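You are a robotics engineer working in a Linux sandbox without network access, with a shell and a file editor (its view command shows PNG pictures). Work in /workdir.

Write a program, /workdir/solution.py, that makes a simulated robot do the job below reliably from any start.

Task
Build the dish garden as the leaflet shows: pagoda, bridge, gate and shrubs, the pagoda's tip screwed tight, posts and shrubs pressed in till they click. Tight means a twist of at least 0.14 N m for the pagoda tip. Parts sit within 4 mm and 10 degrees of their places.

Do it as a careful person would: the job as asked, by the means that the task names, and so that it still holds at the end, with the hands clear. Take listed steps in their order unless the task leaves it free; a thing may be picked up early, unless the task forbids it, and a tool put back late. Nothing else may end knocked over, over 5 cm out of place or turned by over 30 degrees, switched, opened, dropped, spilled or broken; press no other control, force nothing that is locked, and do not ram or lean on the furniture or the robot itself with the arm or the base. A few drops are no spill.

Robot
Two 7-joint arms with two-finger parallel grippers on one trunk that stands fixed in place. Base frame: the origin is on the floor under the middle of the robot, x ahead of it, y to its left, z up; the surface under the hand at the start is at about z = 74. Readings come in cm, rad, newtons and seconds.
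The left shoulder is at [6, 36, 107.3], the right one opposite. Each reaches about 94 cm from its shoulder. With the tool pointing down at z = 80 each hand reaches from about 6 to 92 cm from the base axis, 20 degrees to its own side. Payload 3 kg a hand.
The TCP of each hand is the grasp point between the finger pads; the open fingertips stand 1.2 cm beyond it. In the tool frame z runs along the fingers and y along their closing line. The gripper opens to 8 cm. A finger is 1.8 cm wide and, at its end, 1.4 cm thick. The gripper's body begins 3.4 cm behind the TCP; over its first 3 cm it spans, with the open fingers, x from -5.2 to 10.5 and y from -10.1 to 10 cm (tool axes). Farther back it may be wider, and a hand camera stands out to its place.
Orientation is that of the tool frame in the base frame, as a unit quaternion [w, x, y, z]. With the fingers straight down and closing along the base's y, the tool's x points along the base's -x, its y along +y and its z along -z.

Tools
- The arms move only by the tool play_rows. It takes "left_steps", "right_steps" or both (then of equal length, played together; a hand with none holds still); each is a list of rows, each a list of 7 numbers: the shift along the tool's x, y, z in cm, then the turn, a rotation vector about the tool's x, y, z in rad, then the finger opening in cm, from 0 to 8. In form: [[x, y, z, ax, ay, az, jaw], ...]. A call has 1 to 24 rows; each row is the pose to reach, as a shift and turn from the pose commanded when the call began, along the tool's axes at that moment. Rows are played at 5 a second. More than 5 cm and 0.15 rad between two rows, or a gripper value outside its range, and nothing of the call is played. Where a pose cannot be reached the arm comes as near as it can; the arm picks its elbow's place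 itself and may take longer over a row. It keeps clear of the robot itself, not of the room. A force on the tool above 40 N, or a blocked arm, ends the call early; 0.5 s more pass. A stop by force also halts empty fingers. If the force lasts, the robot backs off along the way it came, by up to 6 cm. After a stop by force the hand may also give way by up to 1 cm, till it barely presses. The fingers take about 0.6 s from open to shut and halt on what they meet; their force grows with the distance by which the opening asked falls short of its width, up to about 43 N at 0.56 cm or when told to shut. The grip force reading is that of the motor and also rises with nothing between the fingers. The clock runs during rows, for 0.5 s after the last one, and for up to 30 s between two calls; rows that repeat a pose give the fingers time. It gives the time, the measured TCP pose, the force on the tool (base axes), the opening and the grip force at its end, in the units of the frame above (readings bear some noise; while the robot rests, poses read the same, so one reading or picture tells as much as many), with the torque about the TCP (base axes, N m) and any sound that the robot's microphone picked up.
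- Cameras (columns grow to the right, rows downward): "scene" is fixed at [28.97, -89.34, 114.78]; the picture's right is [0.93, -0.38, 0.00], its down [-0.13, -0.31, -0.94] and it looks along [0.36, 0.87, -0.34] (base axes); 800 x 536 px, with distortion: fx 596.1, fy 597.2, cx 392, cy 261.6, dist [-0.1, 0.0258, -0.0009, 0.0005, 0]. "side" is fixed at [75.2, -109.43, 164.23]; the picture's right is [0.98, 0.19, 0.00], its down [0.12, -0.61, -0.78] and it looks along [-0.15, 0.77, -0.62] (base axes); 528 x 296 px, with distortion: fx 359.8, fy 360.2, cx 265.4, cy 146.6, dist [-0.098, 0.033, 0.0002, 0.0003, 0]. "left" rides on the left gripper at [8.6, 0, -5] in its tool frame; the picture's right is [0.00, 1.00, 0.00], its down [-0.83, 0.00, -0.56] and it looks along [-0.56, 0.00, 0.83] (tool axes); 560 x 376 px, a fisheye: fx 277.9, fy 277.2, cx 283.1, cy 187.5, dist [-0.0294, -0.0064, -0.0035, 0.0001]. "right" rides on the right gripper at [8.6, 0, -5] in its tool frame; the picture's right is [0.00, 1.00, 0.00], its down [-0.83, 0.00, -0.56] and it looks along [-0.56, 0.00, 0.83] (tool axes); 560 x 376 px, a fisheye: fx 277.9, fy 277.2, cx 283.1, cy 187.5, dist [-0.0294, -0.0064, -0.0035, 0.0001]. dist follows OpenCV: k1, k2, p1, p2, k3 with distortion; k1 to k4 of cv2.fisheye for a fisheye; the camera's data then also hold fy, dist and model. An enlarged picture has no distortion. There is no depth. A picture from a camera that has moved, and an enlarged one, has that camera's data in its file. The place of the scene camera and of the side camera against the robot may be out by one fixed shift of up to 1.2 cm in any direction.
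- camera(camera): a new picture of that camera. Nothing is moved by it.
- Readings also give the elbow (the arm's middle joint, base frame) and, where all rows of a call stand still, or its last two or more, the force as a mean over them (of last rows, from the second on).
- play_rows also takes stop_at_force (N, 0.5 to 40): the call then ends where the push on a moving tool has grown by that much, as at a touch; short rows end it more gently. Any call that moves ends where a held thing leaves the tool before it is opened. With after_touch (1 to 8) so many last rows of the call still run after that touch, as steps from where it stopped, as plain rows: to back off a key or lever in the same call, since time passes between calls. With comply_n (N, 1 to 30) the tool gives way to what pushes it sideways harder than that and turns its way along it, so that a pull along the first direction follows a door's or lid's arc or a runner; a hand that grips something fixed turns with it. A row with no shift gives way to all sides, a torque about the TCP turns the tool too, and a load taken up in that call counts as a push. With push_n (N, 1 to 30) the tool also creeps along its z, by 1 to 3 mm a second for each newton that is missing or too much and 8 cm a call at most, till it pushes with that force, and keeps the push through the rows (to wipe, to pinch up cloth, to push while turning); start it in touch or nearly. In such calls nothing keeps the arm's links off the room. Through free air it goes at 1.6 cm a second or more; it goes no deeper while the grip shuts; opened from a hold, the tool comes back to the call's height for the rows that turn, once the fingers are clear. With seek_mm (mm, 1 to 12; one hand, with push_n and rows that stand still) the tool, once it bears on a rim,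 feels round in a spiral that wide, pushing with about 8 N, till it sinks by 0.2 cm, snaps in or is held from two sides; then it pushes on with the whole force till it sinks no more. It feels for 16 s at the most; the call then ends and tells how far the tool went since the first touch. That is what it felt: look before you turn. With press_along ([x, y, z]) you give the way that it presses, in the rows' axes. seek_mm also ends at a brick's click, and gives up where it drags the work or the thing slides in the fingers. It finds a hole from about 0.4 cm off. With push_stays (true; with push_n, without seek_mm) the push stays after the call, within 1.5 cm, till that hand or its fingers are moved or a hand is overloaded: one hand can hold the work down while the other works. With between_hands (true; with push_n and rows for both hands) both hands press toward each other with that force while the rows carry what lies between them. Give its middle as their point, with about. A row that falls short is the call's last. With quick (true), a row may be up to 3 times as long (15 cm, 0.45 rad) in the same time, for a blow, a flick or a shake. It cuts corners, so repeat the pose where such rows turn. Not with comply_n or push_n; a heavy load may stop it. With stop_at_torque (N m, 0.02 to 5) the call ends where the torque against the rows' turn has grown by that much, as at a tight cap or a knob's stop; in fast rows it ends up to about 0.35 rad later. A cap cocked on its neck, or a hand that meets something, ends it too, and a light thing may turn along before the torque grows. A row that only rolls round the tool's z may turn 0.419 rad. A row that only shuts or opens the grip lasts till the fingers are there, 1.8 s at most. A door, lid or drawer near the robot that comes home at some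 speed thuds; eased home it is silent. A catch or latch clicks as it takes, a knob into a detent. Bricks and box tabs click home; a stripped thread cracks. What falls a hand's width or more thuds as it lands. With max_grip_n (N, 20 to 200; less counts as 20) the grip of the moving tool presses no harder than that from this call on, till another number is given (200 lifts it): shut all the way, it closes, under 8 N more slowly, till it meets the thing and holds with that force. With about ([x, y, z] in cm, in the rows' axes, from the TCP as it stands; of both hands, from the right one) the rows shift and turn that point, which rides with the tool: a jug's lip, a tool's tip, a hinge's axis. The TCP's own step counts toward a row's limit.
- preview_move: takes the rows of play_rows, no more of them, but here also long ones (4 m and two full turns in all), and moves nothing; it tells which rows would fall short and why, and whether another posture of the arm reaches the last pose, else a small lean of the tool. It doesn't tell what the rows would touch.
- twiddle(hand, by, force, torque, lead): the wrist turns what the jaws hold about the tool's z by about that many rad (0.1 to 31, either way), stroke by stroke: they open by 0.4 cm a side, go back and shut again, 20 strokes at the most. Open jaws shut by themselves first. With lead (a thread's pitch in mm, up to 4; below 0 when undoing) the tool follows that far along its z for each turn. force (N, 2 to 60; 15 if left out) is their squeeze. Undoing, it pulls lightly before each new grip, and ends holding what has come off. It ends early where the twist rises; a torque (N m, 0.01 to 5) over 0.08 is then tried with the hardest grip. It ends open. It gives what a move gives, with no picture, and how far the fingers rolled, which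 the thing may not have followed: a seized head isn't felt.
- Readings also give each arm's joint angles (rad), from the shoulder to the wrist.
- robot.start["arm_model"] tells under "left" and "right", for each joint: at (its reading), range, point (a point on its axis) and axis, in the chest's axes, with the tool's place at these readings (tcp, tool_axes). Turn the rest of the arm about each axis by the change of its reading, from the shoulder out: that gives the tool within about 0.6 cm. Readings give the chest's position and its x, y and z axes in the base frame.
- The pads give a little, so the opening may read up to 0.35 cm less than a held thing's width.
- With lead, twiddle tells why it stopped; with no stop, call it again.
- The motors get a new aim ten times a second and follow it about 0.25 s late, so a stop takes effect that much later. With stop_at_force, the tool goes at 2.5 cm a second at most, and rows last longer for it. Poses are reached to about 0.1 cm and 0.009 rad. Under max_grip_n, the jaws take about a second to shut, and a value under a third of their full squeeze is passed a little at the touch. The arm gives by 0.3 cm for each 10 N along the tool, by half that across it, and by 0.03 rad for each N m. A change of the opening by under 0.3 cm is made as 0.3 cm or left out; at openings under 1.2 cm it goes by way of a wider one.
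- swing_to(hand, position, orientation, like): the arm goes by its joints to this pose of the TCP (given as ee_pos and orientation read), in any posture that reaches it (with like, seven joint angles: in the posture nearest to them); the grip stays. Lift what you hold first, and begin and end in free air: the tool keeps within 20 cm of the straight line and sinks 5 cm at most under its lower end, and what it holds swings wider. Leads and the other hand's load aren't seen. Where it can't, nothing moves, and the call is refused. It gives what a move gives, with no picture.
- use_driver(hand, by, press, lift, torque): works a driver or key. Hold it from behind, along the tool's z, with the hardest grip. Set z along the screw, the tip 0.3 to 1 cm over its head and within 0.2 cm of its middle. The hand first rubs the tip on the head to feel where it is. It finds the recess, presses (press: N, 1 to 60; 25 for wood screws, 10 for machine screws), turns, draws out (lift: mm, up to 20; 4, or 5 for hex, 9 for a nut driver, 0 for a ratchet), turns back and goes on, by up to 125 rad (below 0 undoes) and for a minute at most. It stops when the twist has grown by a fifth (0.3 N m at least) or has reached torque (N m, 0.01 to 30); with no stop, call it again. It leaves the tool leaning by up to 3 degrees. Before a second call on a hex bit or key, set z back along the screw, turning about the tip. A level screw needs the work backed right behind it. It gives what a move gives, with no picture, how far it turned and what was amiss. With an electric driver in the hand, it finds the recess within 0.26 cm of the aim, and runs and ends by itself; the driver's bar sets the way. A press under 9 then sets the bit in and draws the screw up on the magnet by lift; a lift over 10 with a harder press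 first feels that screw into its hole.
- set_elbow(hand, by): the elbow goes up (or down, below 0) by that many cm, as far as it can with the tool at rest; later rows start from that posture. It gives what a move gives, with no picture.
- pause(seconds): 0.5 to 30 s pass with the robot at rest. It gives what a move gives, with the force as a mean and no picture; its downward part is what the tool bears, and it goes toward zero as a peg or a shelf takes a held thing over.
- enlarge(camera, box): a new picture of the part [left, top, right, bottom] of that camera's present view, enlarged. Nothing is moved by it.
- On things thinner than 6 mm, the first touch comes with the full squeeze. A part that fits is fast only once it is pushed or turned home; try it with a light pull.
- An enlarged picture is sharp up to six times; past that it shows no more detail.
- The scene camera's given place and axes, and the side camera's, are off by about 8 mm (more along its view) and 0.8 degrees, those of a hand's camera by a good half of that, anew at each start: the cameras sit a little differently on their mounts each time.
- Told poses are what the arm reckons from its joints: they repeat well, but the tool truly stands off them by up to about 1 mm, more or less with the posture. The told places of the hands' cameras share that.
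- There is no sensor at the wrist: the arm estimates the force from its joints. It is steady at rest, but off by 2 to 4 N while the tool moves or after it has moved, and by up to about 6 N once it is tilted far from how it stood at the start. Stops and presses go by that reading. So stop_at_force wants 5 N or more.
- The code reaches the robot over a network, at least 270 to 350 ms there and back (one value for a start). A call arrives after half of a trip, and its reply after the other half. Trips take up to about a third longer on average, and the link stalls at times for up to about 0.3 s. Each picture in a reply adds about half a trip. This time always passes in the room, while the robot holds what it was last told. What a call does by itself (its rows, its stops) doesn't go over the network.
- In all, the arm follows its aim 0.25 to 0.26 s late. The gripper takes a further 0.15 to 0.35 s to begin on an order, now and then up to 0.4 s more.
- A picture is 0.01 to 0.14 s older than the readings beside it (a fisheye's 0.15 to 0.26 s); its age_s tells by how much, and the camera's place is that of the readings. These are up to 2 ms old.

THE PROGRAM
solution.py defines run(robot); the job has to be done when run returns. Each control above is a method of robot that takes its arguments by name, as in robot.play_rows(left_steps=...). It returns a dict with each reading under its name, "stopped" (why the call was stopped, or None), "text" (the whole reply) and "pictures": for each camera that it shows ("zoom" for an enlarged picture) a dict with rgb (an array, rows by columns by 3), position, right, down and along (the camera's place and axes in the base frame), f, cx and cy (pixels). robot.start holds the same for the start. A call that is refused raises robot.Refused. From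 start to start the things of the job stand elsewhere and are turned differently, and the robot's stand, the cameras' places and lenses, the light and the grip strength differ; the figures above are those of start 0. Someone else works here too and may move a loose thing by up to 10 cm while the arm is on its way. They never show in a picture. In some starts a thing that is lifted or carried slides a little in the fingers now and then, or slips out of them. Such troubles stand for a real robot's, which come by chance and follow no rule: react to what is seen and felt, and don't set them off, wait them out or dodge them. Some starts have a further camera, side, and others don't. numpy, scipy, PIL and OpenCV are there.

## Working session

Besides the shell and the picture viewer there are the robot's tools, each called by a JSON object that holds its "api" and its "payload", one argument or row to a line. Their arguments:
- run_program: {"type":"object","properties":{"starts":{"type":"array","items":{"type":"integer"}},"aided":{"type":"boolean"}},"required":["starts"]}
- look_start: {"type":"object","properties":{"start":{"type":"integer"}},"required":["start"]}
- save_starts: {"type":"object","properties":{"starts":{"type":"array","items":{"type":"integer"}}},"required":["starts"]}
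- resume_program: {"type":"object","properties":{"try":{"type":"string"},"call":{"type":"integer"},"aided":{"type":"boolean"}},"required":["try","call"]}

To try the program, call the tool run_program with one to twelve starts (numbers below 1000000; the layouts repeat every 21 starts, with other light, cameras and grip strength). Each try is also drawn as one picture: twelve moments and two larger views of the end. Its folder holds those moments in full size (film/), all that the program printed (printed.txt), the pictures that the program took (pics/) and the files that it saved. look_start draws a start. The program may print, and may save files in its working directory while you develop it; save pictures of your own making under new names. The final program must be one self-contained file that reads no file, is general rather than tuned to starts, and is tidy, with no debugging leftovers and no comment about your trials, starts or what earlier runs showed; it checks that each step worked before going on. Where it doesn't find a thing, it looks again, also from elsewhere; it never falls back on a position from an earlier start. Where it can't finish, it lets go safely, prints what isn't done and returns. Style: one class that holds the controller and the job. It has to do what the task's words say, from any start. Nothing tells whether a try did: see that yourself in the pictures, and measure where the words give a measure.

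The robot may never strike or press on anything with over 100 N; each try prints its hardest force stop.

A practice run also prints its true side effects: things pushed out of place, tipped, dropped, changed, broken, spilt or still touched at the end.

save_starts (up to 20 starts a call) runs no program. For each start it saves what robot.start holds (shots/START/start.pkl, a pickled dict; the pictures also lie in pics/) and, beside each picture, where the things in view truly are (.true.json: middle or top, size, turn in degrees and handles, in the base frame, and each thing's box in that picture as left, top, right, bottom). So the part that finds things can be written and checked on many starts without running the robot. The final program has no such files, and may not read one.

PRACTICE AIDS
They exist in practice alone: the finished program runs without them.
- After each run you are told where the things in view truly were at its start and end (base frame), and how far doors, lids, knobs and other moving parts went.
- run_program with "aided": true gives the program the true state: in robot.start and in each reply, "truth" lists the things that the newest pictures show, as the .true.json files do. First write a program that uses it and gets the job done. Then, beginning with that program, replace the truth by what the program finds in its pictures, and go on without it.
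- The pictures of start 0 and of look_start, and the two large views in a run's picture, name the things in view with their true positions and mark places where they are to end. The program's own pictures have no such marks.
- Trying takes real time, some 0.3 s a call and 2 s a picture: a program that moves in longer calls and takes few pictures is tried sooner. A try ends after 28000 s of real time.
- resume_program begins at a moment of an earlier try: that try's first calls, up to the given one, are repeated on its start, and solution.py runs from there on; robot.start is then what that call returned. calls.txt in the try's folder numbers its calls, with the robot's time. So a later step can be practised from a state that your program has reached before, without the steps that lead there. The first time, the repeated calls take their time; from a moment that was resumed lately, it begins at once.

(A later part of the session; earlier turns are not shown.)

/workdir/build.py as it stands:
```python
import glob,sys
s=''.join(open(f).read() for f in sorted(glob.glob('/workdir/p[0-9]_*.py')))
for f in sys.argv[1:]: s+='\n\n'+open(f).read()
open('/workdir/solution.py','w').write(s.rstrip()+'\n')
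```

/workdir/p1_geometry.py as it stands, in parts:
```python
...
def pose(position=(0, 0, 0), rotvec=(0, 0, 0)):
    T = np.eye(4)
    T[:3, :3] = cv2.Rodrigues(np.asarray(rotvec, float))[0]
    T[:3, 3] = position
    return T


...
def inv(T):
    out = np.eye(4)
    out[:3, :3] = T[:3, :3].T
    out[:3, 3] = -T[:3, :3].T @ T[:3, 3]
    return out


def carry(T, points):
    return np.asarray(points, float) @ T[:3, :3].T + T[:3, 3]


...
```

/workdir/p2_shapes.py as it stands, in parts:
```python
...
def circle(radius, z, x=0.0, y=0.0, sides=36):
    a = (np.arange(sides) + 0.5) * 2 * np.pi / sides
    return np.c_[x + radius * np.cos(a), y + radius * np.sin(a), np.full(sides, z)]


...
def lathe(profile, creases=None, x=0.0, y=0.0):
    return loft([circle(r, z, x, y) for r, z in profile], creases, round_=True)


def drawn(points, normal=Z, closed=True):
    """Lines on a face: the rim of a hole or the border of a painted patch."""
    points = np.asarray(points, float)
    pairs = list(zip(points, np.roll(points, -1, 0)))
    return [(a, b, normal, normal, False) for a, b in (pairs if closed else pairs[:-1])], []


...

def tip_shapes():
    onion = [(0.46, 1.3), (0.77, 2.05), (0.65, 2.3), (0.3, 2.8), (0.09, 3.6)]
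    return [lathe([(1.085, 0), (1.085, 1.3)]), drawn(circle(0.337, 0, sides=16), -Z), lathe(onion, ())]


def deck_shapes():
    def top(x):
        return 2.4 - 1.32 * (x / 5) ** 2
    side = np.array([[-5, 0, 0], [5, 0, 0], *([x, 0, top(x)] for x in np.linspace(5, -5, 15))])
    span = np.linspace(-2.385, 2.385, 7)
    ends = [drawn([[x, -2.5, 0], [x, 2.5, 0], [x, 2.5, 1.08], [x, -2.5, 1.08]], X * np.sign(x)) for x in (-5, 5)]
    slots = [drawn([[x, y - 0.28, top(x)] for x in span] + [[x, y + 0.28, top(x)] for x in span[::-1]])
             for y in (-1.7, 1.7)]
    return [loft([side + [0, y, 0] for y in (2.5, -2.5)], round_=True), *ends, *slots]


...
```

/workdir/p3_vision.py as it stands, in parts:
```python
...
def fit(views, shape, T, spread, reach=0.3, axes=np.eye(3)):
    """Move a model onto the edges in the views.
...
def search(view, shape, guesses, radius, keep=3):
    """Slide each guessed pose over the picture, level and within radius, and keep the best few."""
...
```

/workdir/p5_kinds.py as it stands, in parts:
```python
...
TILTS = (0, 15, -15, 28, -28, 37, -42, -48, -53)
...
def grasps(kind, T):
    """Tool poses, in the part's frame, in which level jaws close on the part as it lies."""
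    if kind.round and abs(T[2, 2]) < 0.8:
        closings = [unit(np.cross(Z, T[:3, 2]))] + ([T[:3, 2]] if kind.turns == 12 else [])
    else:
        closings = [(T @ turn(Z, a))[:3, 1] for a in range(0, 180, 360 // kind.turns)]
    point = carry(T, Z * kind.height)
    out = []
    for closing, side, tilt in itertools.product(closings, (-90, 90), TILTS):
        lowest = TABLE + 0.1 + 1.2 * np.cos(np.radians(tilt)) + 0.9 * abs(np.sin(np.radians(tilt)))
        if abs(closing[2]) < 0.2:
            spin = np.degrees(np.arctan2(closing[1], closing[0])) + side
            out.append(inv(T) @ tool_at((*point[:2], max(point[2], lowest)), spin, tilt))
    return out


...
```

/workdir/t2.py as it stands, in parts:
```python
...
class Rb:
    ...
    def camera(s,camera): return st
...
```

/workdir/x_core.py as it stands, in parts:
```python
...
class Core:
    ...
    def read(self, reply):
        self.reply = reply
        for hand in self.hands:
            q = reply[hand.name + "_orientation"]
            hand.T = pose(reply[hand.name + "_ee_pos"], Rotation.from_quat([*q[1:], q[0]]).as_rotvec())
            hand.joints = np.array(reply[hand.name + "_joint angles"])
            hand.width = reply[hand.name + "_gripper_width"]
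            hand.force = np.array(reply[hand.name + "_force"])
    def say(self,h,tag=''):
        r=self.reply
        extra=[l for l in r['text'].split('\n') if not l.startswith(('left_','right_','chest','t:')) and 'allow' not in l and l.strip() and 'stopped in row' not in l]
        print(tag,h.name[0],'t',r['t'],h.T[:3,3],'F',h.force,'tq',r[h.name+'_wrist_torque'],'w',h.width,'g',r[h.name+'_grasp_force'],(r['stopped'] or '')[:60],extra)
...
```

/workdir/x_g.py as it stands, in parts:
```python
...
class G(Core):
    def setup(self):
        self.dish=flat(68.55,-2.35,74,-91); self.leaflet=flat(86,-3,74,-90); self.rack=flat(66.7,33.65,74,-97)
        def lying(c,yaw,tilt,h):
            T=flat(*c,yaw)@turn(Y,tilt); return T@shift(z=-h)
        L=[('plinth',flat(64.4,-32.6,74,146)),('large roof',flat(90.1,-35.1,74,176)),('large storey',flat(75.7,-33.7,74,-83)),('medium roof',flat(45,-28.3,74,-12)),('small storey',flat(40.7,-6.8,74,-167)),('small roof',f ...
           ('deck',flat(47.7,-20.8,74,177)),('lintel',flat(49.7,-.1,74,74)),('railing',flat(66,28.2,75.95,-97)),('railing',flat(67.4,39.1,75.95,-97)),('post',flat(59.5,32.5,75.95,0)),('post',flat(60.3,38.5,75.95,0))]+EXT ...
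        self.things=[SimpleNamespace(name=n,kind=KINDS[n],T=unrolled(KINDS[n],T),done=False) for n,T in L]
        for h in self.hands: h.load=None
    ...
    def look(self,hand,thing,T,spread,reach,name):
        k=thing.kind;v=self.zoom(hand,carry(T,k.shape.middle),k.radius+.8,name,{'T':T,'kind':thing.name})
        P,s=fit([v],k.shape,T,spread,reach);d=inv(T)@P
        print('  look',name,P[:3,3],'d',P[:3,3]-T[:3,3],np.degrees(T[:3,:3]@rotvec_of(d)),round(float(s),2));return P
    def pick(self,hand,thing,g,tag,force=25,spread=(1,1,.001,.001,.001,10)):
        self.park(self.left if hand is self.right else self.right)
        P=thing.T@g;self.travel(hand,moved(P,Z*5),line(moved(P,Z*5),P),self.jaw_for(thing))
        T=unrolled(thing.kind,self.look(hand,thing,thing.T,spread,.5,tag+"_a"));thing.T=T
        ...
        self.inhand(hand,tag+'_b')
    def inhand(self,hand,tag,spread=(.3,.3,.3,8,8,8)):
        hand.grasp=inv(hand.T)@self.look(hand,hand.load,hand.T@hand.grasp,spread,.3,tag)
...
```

View /workdir/v/a.png

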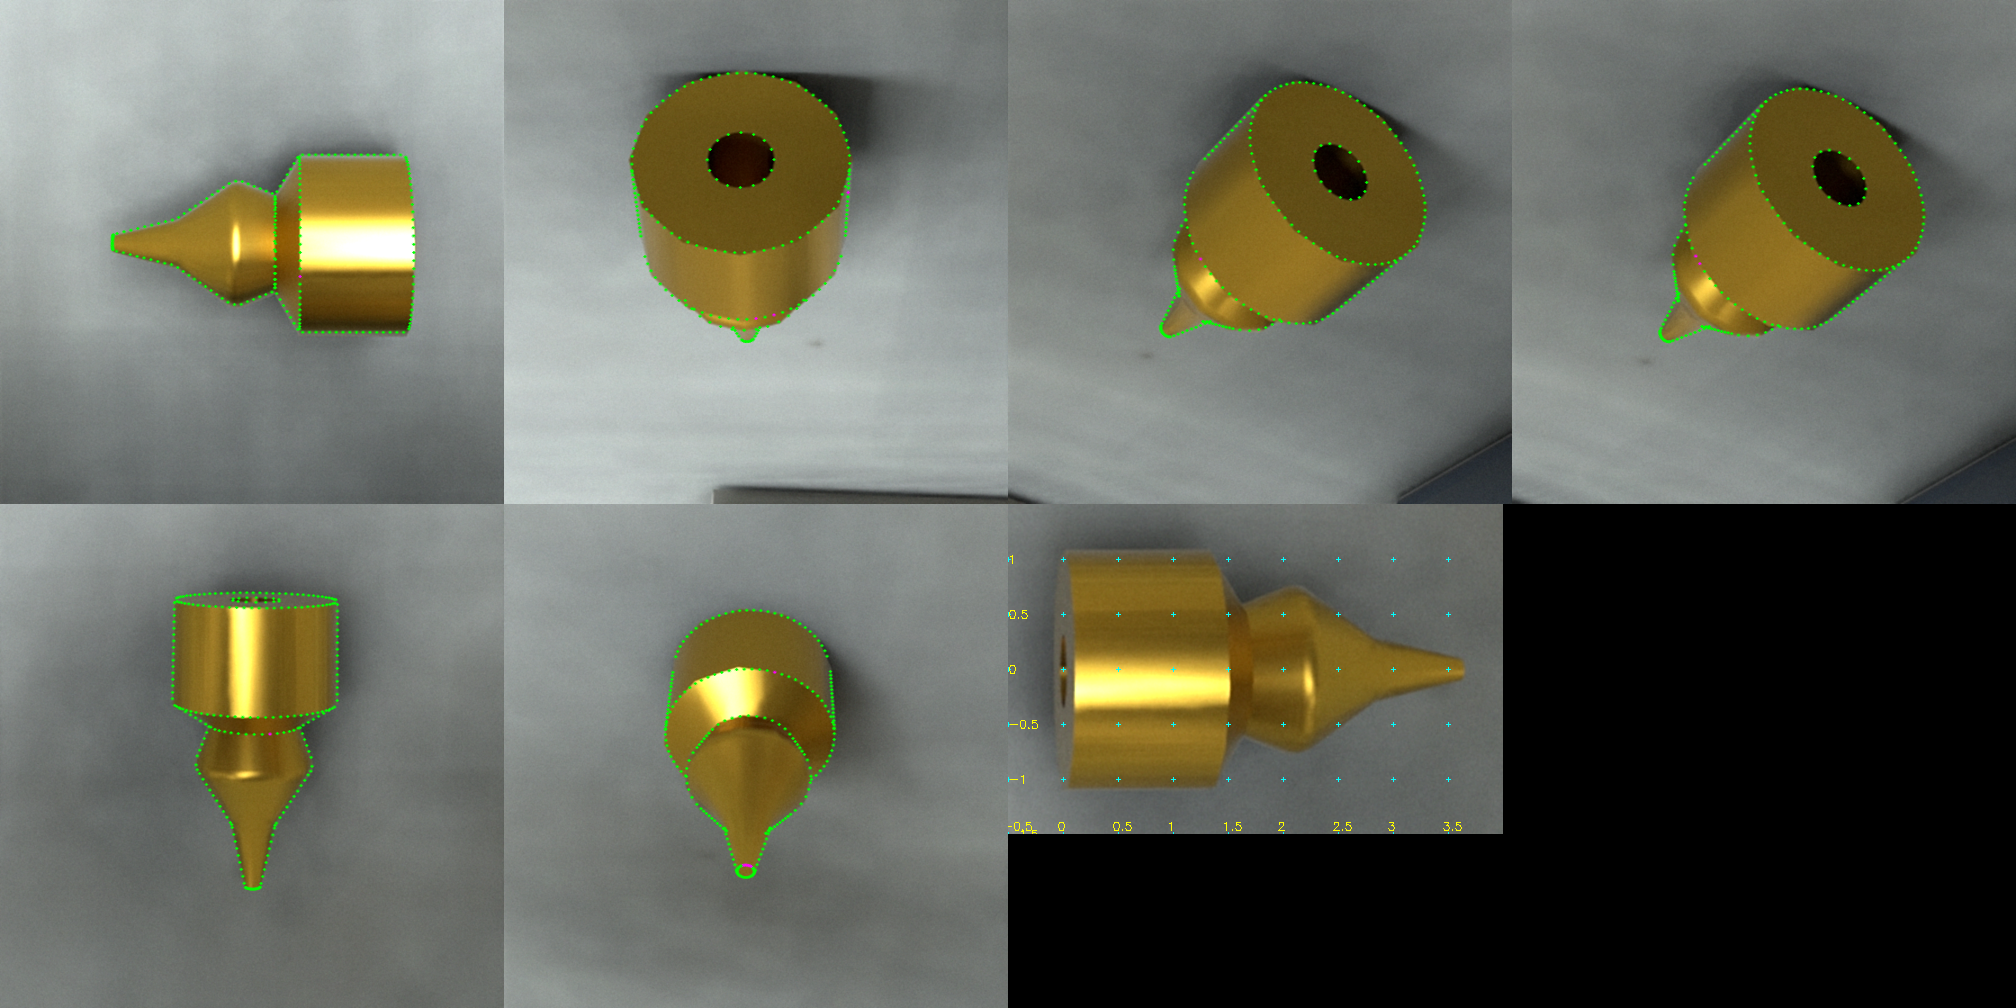

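```bash
cd /workdir; python3 - <<'E'
s=open('p2_shapes.py').read()
a=s.index('def tip_shapes');b=s.index('def deck_shapes')
s=s[:a]+'''def tip_shapes():
    return [lathe([(1.08, 0), (1.08, 1.3), (0.59, 1.6)], (0, 1)), drawn(circle(0.337, 0, sides=16), -Z),
            lathe([(0.59, 1.6), (0.77, 2.1), (0.286, 2.84), (0.097, 3.61)], (3,))]


'''+s[b:]
open('p2_shapes.py','w').write(s)
s=open('p5_kinds.py').read()
s=s.replace("""    point = carry(T, Z * kind.height)
    out = []
    for closing, side, tilt in itertools.product(closings, (-90, 90), TILTS):
""","""    out = []
    for closing, side, tilt in itertools.product(closings, (-90, 90), TILTS):
        point = carry(T, Z * (1.8 if abs(closing @ T[:3, 2]) > 0.9 else kind.height))
""")
open('p5_kinds.py','w').write(s)
s=open('x_g.py').read()
s=s.replace("P,s=fit([v],k.shape,T,spread,reach);d=inv(T)@P","""P,s=fit([v],k.shape,T,spread,reach)
        if s<.85 and not hand.load:
            m=carry(T,k.shape.middle)
            P,s=max([(P,s)]+[fit([v],k.shape,A,spread,.3) for A in search(v,k.shape,[pose(m,Z*a)@pose(-m)@T for a in np.radians(range(-30,31,6))],1.5)],key=lambda r:r[1])
        d=inv(T)@P""")
s=s.replace("def inhand(self,hand,tag,spread=(.3,.3,.3,8,8,8))","def inhand(self,hand,tag,spread=(.1,.1,.02,2,2,2))")
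open('x_g.py','w').write(s)
E
python3 build.py x_const.py x_core.py x_g.py x_b.py
```

```text
(no output)
```

{"api": "resume_program", "payload": {
  "try": "013_start0",
  "call": 153
}}

```text
start 0: the program ran to its end; ended at 467 s after 60 calls; force stops 0; side effects: none; picture: runs/018_start0/film.png
truly, at the start (base frame, cm): garden dish middle [68.6, -2.3, 82.4], turned -91.0 degrees; pagoda plinth middle [64.4, -32.6, 75.7], turned 146.0 degrees; large roof middle [90.1, -35.1, 75.0], turned 176.0 degrees; large storey middle [75.7, -33.7, 74.9], turned -83.0 degrees; medium roof middle [45.0, -28.3, 74.9], turned -12.0 degrees; small storey middle [40.7, -6.8, 74.8], turned -167.0 degrees; small roof middle [69.0, -45.3, 74.8], turned -165.0 degrees; bridge railing middle [67.4, 39.1, 78.0], turned -97.0 degrees; bridge railing middle [66.0, 28.2, 78.0], turned -97.0 degrees; bridge deck middle [47.7, -20.8, 75.2], turned 177.0 degrees; gate lintel middle [49.7, -0.1, 74.7], turned 164.0 degrees; pagoda tip middle [72.2, -23.3, 75.1], turned 1.0 degrees; gate post middle [60.3, 38.5, 79.2], turned 83.0 degrees; gate post middle [59.5, 32.5, 79.2], turned 83.0 degrees; green shrub middle [90.1, 25.0, 75.9], turned 106.0 degrees; red shrub middle [56.6, 41.1, 76.3], turned -148.0 degrees
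truly, at the end (base frame, cm): garden dish middle [68.6, -2.4, 82.4], turned -91.0 degrees; pagoda plinth middle [72.4, -10.9, 78.9], turned 88.0 degrees; large roof middle [72.3, -10.9, 81.6], turned 179.0 degrees; large storey middle [72.3, -11.0, 83.6], turned -92.0 degrees; medium roof middle [72.4, -11.0, 85.4], turned 178.0 degrees; small storey middle [72.4, -11.0, 87.2], turned -93.0 degrees; small roof middle [72.4, -10.9, 88.8], turned 176.0 degrees; bridge railing middle [67.4, 39.1, 78.0], turned -97.0 degrees; bridge railing middle [66.0, 28.2, 78.0], turned -97.0 degrees; bridge deck middle [47.7, -20.8, 75.2], turned 177.0 degrees; gate lintel middle [49.7, -0.1, 74.7], turned 164.0 degrees; pagoda tip middle [72.4, -10.9, 91.5], turned 1.0 degrees; gate post middle [60.3, 38.5, 79.2], turned 83.0 degrees; gate post middle [59.5, 32.5, 79.2], turned 83.0 degrees; green shrub middle [90.1, 25.0, 75.9], turned 106.0 degrees; red shrub middle [56.6, 41.1, 76.3], turned -148.0 degrees
68.06 -40.05  75.84] F [0.5 0.3 1.3] tq [0.03, 0.04, -0.06] w 1.98 g 24.7 stopped in row 7 (right hand): the force on the tool changed []
put [ 0.067 -0.036  0.315] r t 322.7 [ 68.06 -40.05  75.84] F [0.5 0.3 1.3] tq [0.03, 0.04, -0.06] w 1.98 g 24.7 stopped in row 7 (right hand): the force on the tool changed []
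grip r t 325.0 [ 68.07 -40.04  75.84] F [0.6 0.9 0.9] tq [0.01, 0.09, -0.07] w 5.39 g 0.0  []
  look tip1_d [ 67.637 -39.972  74.813] d [-0.329  0.063  0.034] [  1.391   2.45  -29.342] 0.54
  in dish [37.633 -0.256  0.813] [  22.65    14.572 -116.738]
  look tip_up [ 67.925 -40.032  74.   ] d [-0.075 -0.032  0.   ] [-0. -0. -0.] 0.9
== tip 10 options 0.11 [(np.float64(0.2), 'right', 0), (np.float64(0.2), 'right', 0), (np.float64(0.2), 'right', 0)]
  travel right z 78.9 0.25 44 [-0.033  0.616 -0.033  1.936  0.033  0.59  -0.087] dq 0.0
  look tip2_a [ 68.171 -40.041  74.   ] d [ 0.247 -0.01   0.   ] [-0.  0. -0.] 0.97
down [-0.001  0.021 -0.04 ] r t 344.1 [ 68.17 -40.02  75.26] F [ 0.9 -0.8  2.2] tq [0.1, 0.13, 0.11] w 5.39 g 0.1  []
grip r t 346.7 [ 68.17 -40.02  75.27] F [ 1.  -1.   2.2] tq [0.12, 0.14, 0.12] w 2.01 g 25.6  []
lift r t 348.9 [ 68.14 -40.02  80.27] F [ 0.8 -1.3  0.2] tq [0.08, 0.1, -0.1] w 2.01 g 25.8  []
  look tip2_b [ 68.129 -40.027  79.027] d [-0.012  0.014  0.027] [-0.104  1.156 -0.046] 1.0
  travel right z 93.7 1 12 [ 0.318  0.618  0.056  1.531 -0.051  0.972  0.408] dq 0.0
  look tip2_c [ 72.365 -10.836  92.507] d [-0.034  0.029 -0.   ] [ 0.051 -0.424 -0.011] 0.97
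  settle 3 [ 0.02  -0.089 -0.003]
MISS 0.15 r t 365.7 [ 72.42 -10.91  91.24] F [0.9 0.3 0.7] tq [-0.05, 0.13, 0.0] w 2.01 g 25.5 stopped in row 22 (right hand): the force on the tool change []
touch 1.42/1.50 r t 365.7 [ 72.42 -10.91  91.24] F [0.9 0.3 0.7] tq [-0.05, 0.13, 0.0] w 2.01 g 25.5 stopped in row 22 (right hand): the force on the tool change []
tip z 15.997338996451482
tw [ 0.384  0.663 -0.024  1.529 -0.002  0.941  0.757] r t 438.8 [ 72.42 -10.9   90.95] F [ 1.1 -1.4  1.5] tq [0.13, 0.11, -0.03] w 3.19 g 0.0  ['fingers rolled: 16.074', 'strokes: 8']
tw [ 0.161  0.679  0.253  1.527 -0.211  0.955 -0.719] r t 465.0 [ 72.37 -10.91  90.96] F [1.3 1.4 1.3] tq [-0.19, 0.12, -0.13] w 3.22 g 0.1 the twist at the wrist rose to the torque asked for ['fingers rolled: 2.182', 'strokes: 3', 'stopped: the twist at the wrist rose to the torque asked for']
  look tip_end [ 72.33  -10.969  89.788] d [-0.071 -0.05  -0.012] [ 0.69  -0.562 -0.42 ] 0.99
[ 8.551  3.93  15.788]
```

```bash
cd /workdir; cat runs/018_start0/printed.txt | cut -c1-200 | head -24; tail -3 runs/018_start0/calls.txt
```

```text
staged 0.28340428454960354 2.037777900695801
right
  travel right z 96.5 1 21 [ 0.115  0.78   0.143  1.62  -0.482  0.862 -1.031] dq 0.0
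  look tip0_a [ 70.382 -23.37   75.101] d [-0.073 -0.029  0.   ] [0.    0.    0.386] 1.0
down [-0.072  0.007  0.038] r t 280.1 [ 72.11 -23.32  75.53] F [0.5 0.3 1.2] tq [-0.17, 0.09, -0.1] w 5.42 g 0.0  []
grip r t 282.3 [ 72.13 -23.27  75.56] F [0.4 0.3 2. ] tq [-0.14, 0.0, -0.09] w 3.56 g 23.0  []
lift r t 285.1 [ 72.16 -23.37  80.53] F [0.1 0.6 0.4] tq [-0.15, -0.02, -0.11] w 3.56 g 22.8  []
  look tip0_b [ 70.345 -23.388  80.105] d [-0.067  0.082  0.035] [ 0.119  0.819 -0.004] 1.0
  travel right z 79.5 1 6 [-0.058  0.721  0.03   1.737 -0.346  0.836 -0.834] dq 0.0
MISS 0.32 r t 292.1 [ 69.58 -40.93  75.56] F [ 0.4 -0.1  2.7] tq [-0.03, -0.03, -0.02] w 3.56 g 22.6 stopped in row 11 (right hand): the force on the tool change []
put [ 0.023 -0.003  0.021] r t 292.1 [ 69.58 -40.93  75.56] F [ 0.4 -0.1  2.7] tq [-0.03, -0.03, -0.02] w 3.56 g 22.6 stopped in row 11 (right hand): the force on the tool change []
grip r t 294.2 [ 69.58 -40.93  75.56] F [0.6 0.  2.8] tq [-0.04, -0.03, -0.02] w 5.36 g 0.1  []
  look tip0_d [ 68.029 -40.737  75.365] d [ 0.    -0.744  0.243] [ 2.798 14.217  6.929] 1.0
  in dish [38.39   0.149  1.365] [-60.02   90.433  46.925]
[(np.float64(0.89), 'right', 42), (np.float64(0.93), 'right', 28), (np.float64(1.2), 'right', 37)]
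  travel right z 78.5 1 18 [-0.126  1.134 -0.035  0.944  0.206  1.778  0.232] dq 0.01
  look tip1_a [ 68.069 -40.706  75.365] d [0.04  0.031 0.   ] [ 0.    0.   -0.44] 0.99
down [ 0.006 -0.005  0.046] r t 305.9 [ 68.96 -41.11  75.64] F [0.6 1.  1.8] tq [-0.06, 0.06, 0.14] w 5.36 g 0.0  []
grip r t 308.5 [ 68.97 -41.1   75.66] F [0.9 1.2 1.8] tq [-0.07, 0.08, 0.16] w 1.98 g 24.6  []
lift r t 310.9 [ 68.95 -41.21  80.66] F [1.3 0.9 0.1] tq [-0.14, 0.21, 0.05] w 1.98 g 24.2  []
  look tip1_b [ 68.012 -40.803  80.364] d [-0.038  0.013 -0.001] [-0.012  0.111  0.043] 1.0
  travel right z 79.5 1 30 [-0.36   1.108  0.503  1.127 -0.426  1.676 -2.991] dq 0.01
MISS 0.62 r t 322.7 [ 68.06 -40.05  75.84] F [0.5 0.3 1.3] tq [0.03, 0.04, -0.06] w 1.98 g 24.7 stopped in row 7 (right hand): the force on the tool changed []
put [ 0.067 -0.036  0.315] r t 322.7 [ 68.06 -40.05  75.84] F [0.5 0.3 1.3] tq [0.03, 0.04, -0.06] w 1.98 g 24.7 stopped in row 7 (right hand): the force on the tool changed []
211 465.3 s enlarge
212 466.7 s play_rows
213 467.1 s enlarge
```

```bash
cd /workdir; cat > x_b.py <<'E'
def run(robot):
    c=G(robot);c.setup();h=c.right
    def yaw():
        r=robot.camera(camera='right')
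        return [(t['yaw'],t['centre'][2],t['tilt']) for t in r['truth'] if t['name'] in('pagoda tip','small roof','garden dish')]
    print(yaw())
    for tq in (0.14,0.19,0.19,0.25,0.3,0.4,0.5,0.7,1.0):
        c.read(robot.twiddle(hand='right',by=1.5,force=15,torque=tq,lead=1.0));c.say(h,'tw %s'%tq);print(yaw())
        if 'crack' in c.reply['text']: break
E
python3 build.py x_const.py x_core.py x_g.py x_b.py
```

```text
(no output)
```

{"api": "resume_program", "payload": {
  "try": "018_start0",
  "call": 211,
  "aided": true
}}

```text
start 0: the program ran to its end; ended at 396 s after 21 calls; force stops 0; side effects: none; picture: runs/019_start0/film.png
truly, at the start (base frame, cm): garden dish middle [68.6, -2.3, 82.4], turned -91.0 degrees; pagoda plinth middle [64.4, -32.6, 75.7], turned 146.0 degrees; large roof middle [90.1, -35.1, 75.0], turned 176.0 degrees; large storey middle [75.7, -33.7, 74.9], turned -83.0 degrees; medium roof middle [45.0, -28.3, 74.9], turned -12.0 degrees; small storey middle [40.7, -6.8, 74.8], turned -167.0 degrees; small roof middle [69.0, -45.3, 74.8], turned -165.0 degrees; bridge railing middle [67.4, 39.1, 78.0], turned -97.0 degrees; bridge railing middle [66.0, 28.2, 78.0], turned -97.0 degrees; bridge deck middle [47.7, -20.8, 75.2], turned 177.0 degrees; gate lintel middle [49.7, -0.1, 74.7], turned 164.0 degrees; pagoda tip middle [72.2, -23.3, 75.1], turned 1.0 degrees; gate post middle [60.3, 38.5, 79.2], turned 83.0 degrees; gate post middle [59.5, 32.5, 79.2], turned 83.0 degrees; green shrub middle [90.1, 25.0, 75.9], turned 106.0 degrees; red shrub middle [56.6, 41.1, 76.3], turned -148.0 degrees
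truly, at the end (base frame, cm): garden dish middle [68.6, -2.3, 82.4], turned -91.0 degrees; pagoda plinth middle [72.5, -10.9, 78.9], turned 89.0 degrees; large roof middle [72.4, -10.9, 81.6], turned 179.0 degrees; large storey middle [72.4, -10.9, 83.6], turned -91.0 degrees; medium roof middle [72.4, -10.9, 85.4], turned 179.0 degrees; small storey middle [72.4, -10.9, 87.2], turned -91.0 degrees; small roof middle [72.5, -10.9, 88.8], turned 179.0 degrees; bridge railing middle [67.4, 39.1, 78.0], turned -97.0 degrees; bridge railing middle [66.0, 28.2, 78.0], turned -97.0 degrees; bridge deck middle [47.7, -20.8, 75.2], turned 177.0 degrees; gate lintel middle [49.7, -0.1, 74.7], turned 164.0 degrees; pagoda tip middle [68.3, -36.5, 75.0], turned -6.0 degrees; gate post middle [60.3, 38.5, 79.2], turned 83.0 degrees; gate post middle [59.5, 32.5, 79.2], turned 83.0 degrees; green shrub middle [90.1, 25.0, 75.9], turned 106.0 degrees; red shrub middle [56.6, 41.1, 76.3], turned -148.0 degrees
[(-91.0, 82.4, 0), (179.0, 88.8, 0), (-6.0, 75.0, 90)]
tw 0.14 r t 373.0 [ 72.37 -10.95  92.08] F [0.8 0.8 2.2] tq [-0.12, 0.09, 0.01] w 0.03 g 0.0 the jaws are shut, and hold nothing ['fingers rolled: 0.0', 'strokes: 0', 'stopped: the jaws are shut, and hold nothing']
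[(-91.0, 82.4, 0), (179.0, 88.8, 0), (-6.0, 75.0, 90)]
tw 0.19 r t 375.8 [ 72.37 -10.95  92.08] F [0.9 1.  2.2] tq [-0.14, 0.1, 0.01] w 0.03 g 0.0 the jaws are shut, and hold nothing ['fingers rolled: 0.0', 'strokes: 0', 'stopped: the jaws are shut, and hold nothing']
[(-91.0, 82.4, 0), (179.0, 88.8, 0), (-6.0, 75.0, 90)]
tw 0.19 r t 378.6 [ 72.37 -10.95  92.07] F [0.7 1.  2. ] tq [-0.14, 0.08, 0.02] w 0.03 g 0.0 the jaws are shut, and hold nothing ['fingers rolled: 0.0', 'strokes: 0', 'stopped: the jaws are shut, and hold nothing']
[(-91.0, 82.4, 0), (179.0, 88.8, 0), (-6.0, 75.0, 90)]
tw 0.25 r t 381.3 [ 72.37 -10.95  92.08] F [0.8 0.9 1.9] tq [-0.13, 0.1, 0.02] w 0.03 g 0.0 the jaws are shut, and hold nothing ['fingers rolled: 0.0', 'strokes: 0', 'stopped: the jaws are shut, and hold nothing']
[(-91.0, 82.4, 0), (179.0, 88.8, 0), (-6.0, 75.0, 90)]
tw 0.3 r t 384.1 [ 72.37 -10.95  92.08] F [0.7 1.  2.1] tq [-0.15, 0.09, 0.02] w 0.03 g 0.1 the jaws are shut, and hold nothing ['fingers rolled: 0.0', 'strokes: 0', 'stopped: the jaws are shut, and hold nothing']
[(-91.0, 82.4, 0), (179.0, 88.8, 0), (-6.0, 75.0, 90)]
tw 0.4 r t 386.8 [ 72.37 -10.95  92.08] F [1.  0.9 2.1] tq [-0.13, 0.12, 0.02] w 0.03 g 0.0 the jaws are shut, and hold nothing ['fingers rolled: 0.0', 'strokes: 0', 'stopped: the jaws are shut, and hold nothing']
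[(-91.0, 82.4, 0), (179.0, 88.8, 0), (-6.0, 75.0, 90)]
tw 0.5 r t 389.6 [ 72.37 -10.95  92.08] F [1.  1.1 2.2] tq [-0.16, 0.11, 0.02] w 0.03 g 0.1 the jaws are shut, and hold nothing ['fingers rolled: 0.0', 'strokes: 0', 'stopped: the jaws are shut, and hold nothing']
[(-91.0, 82.4, 0), (179.0, 88.8, 0), (-6.0, 75.0, 90)]
tw 0.7 r t 392.3 [ 72.37 -10.95  92.08] F [0.9 1.1 1.9] tq [-0.15, 0.1, 0.01] w 0.03 g 0.2 the jaws are shut, and hold nothing ['fingers rolled: 0.0', 'strokes: 0', 'stopped: the jaws are shut, and hold nothing']
[(-91.0, 82.4, 0), (179.0, 88.8, 0), (-6.0, 75.0, 90)]
tw 1.0 r t 395.1 [ 72.37 -10.95  92.08] F [1. 1. 2.] tq [-0.14, 0.12, 0.01] w 0.03 g 0.2 the jaws are shut, and hold nothing ['fingers rolled: 0.0', 'strokes: 0', 'stopped: the jaws are shut, and hold nothing']
[(-91.0, 82.4, 0), (179.0, 88.8, 0), (-6.0, 75.0, 90)]
```

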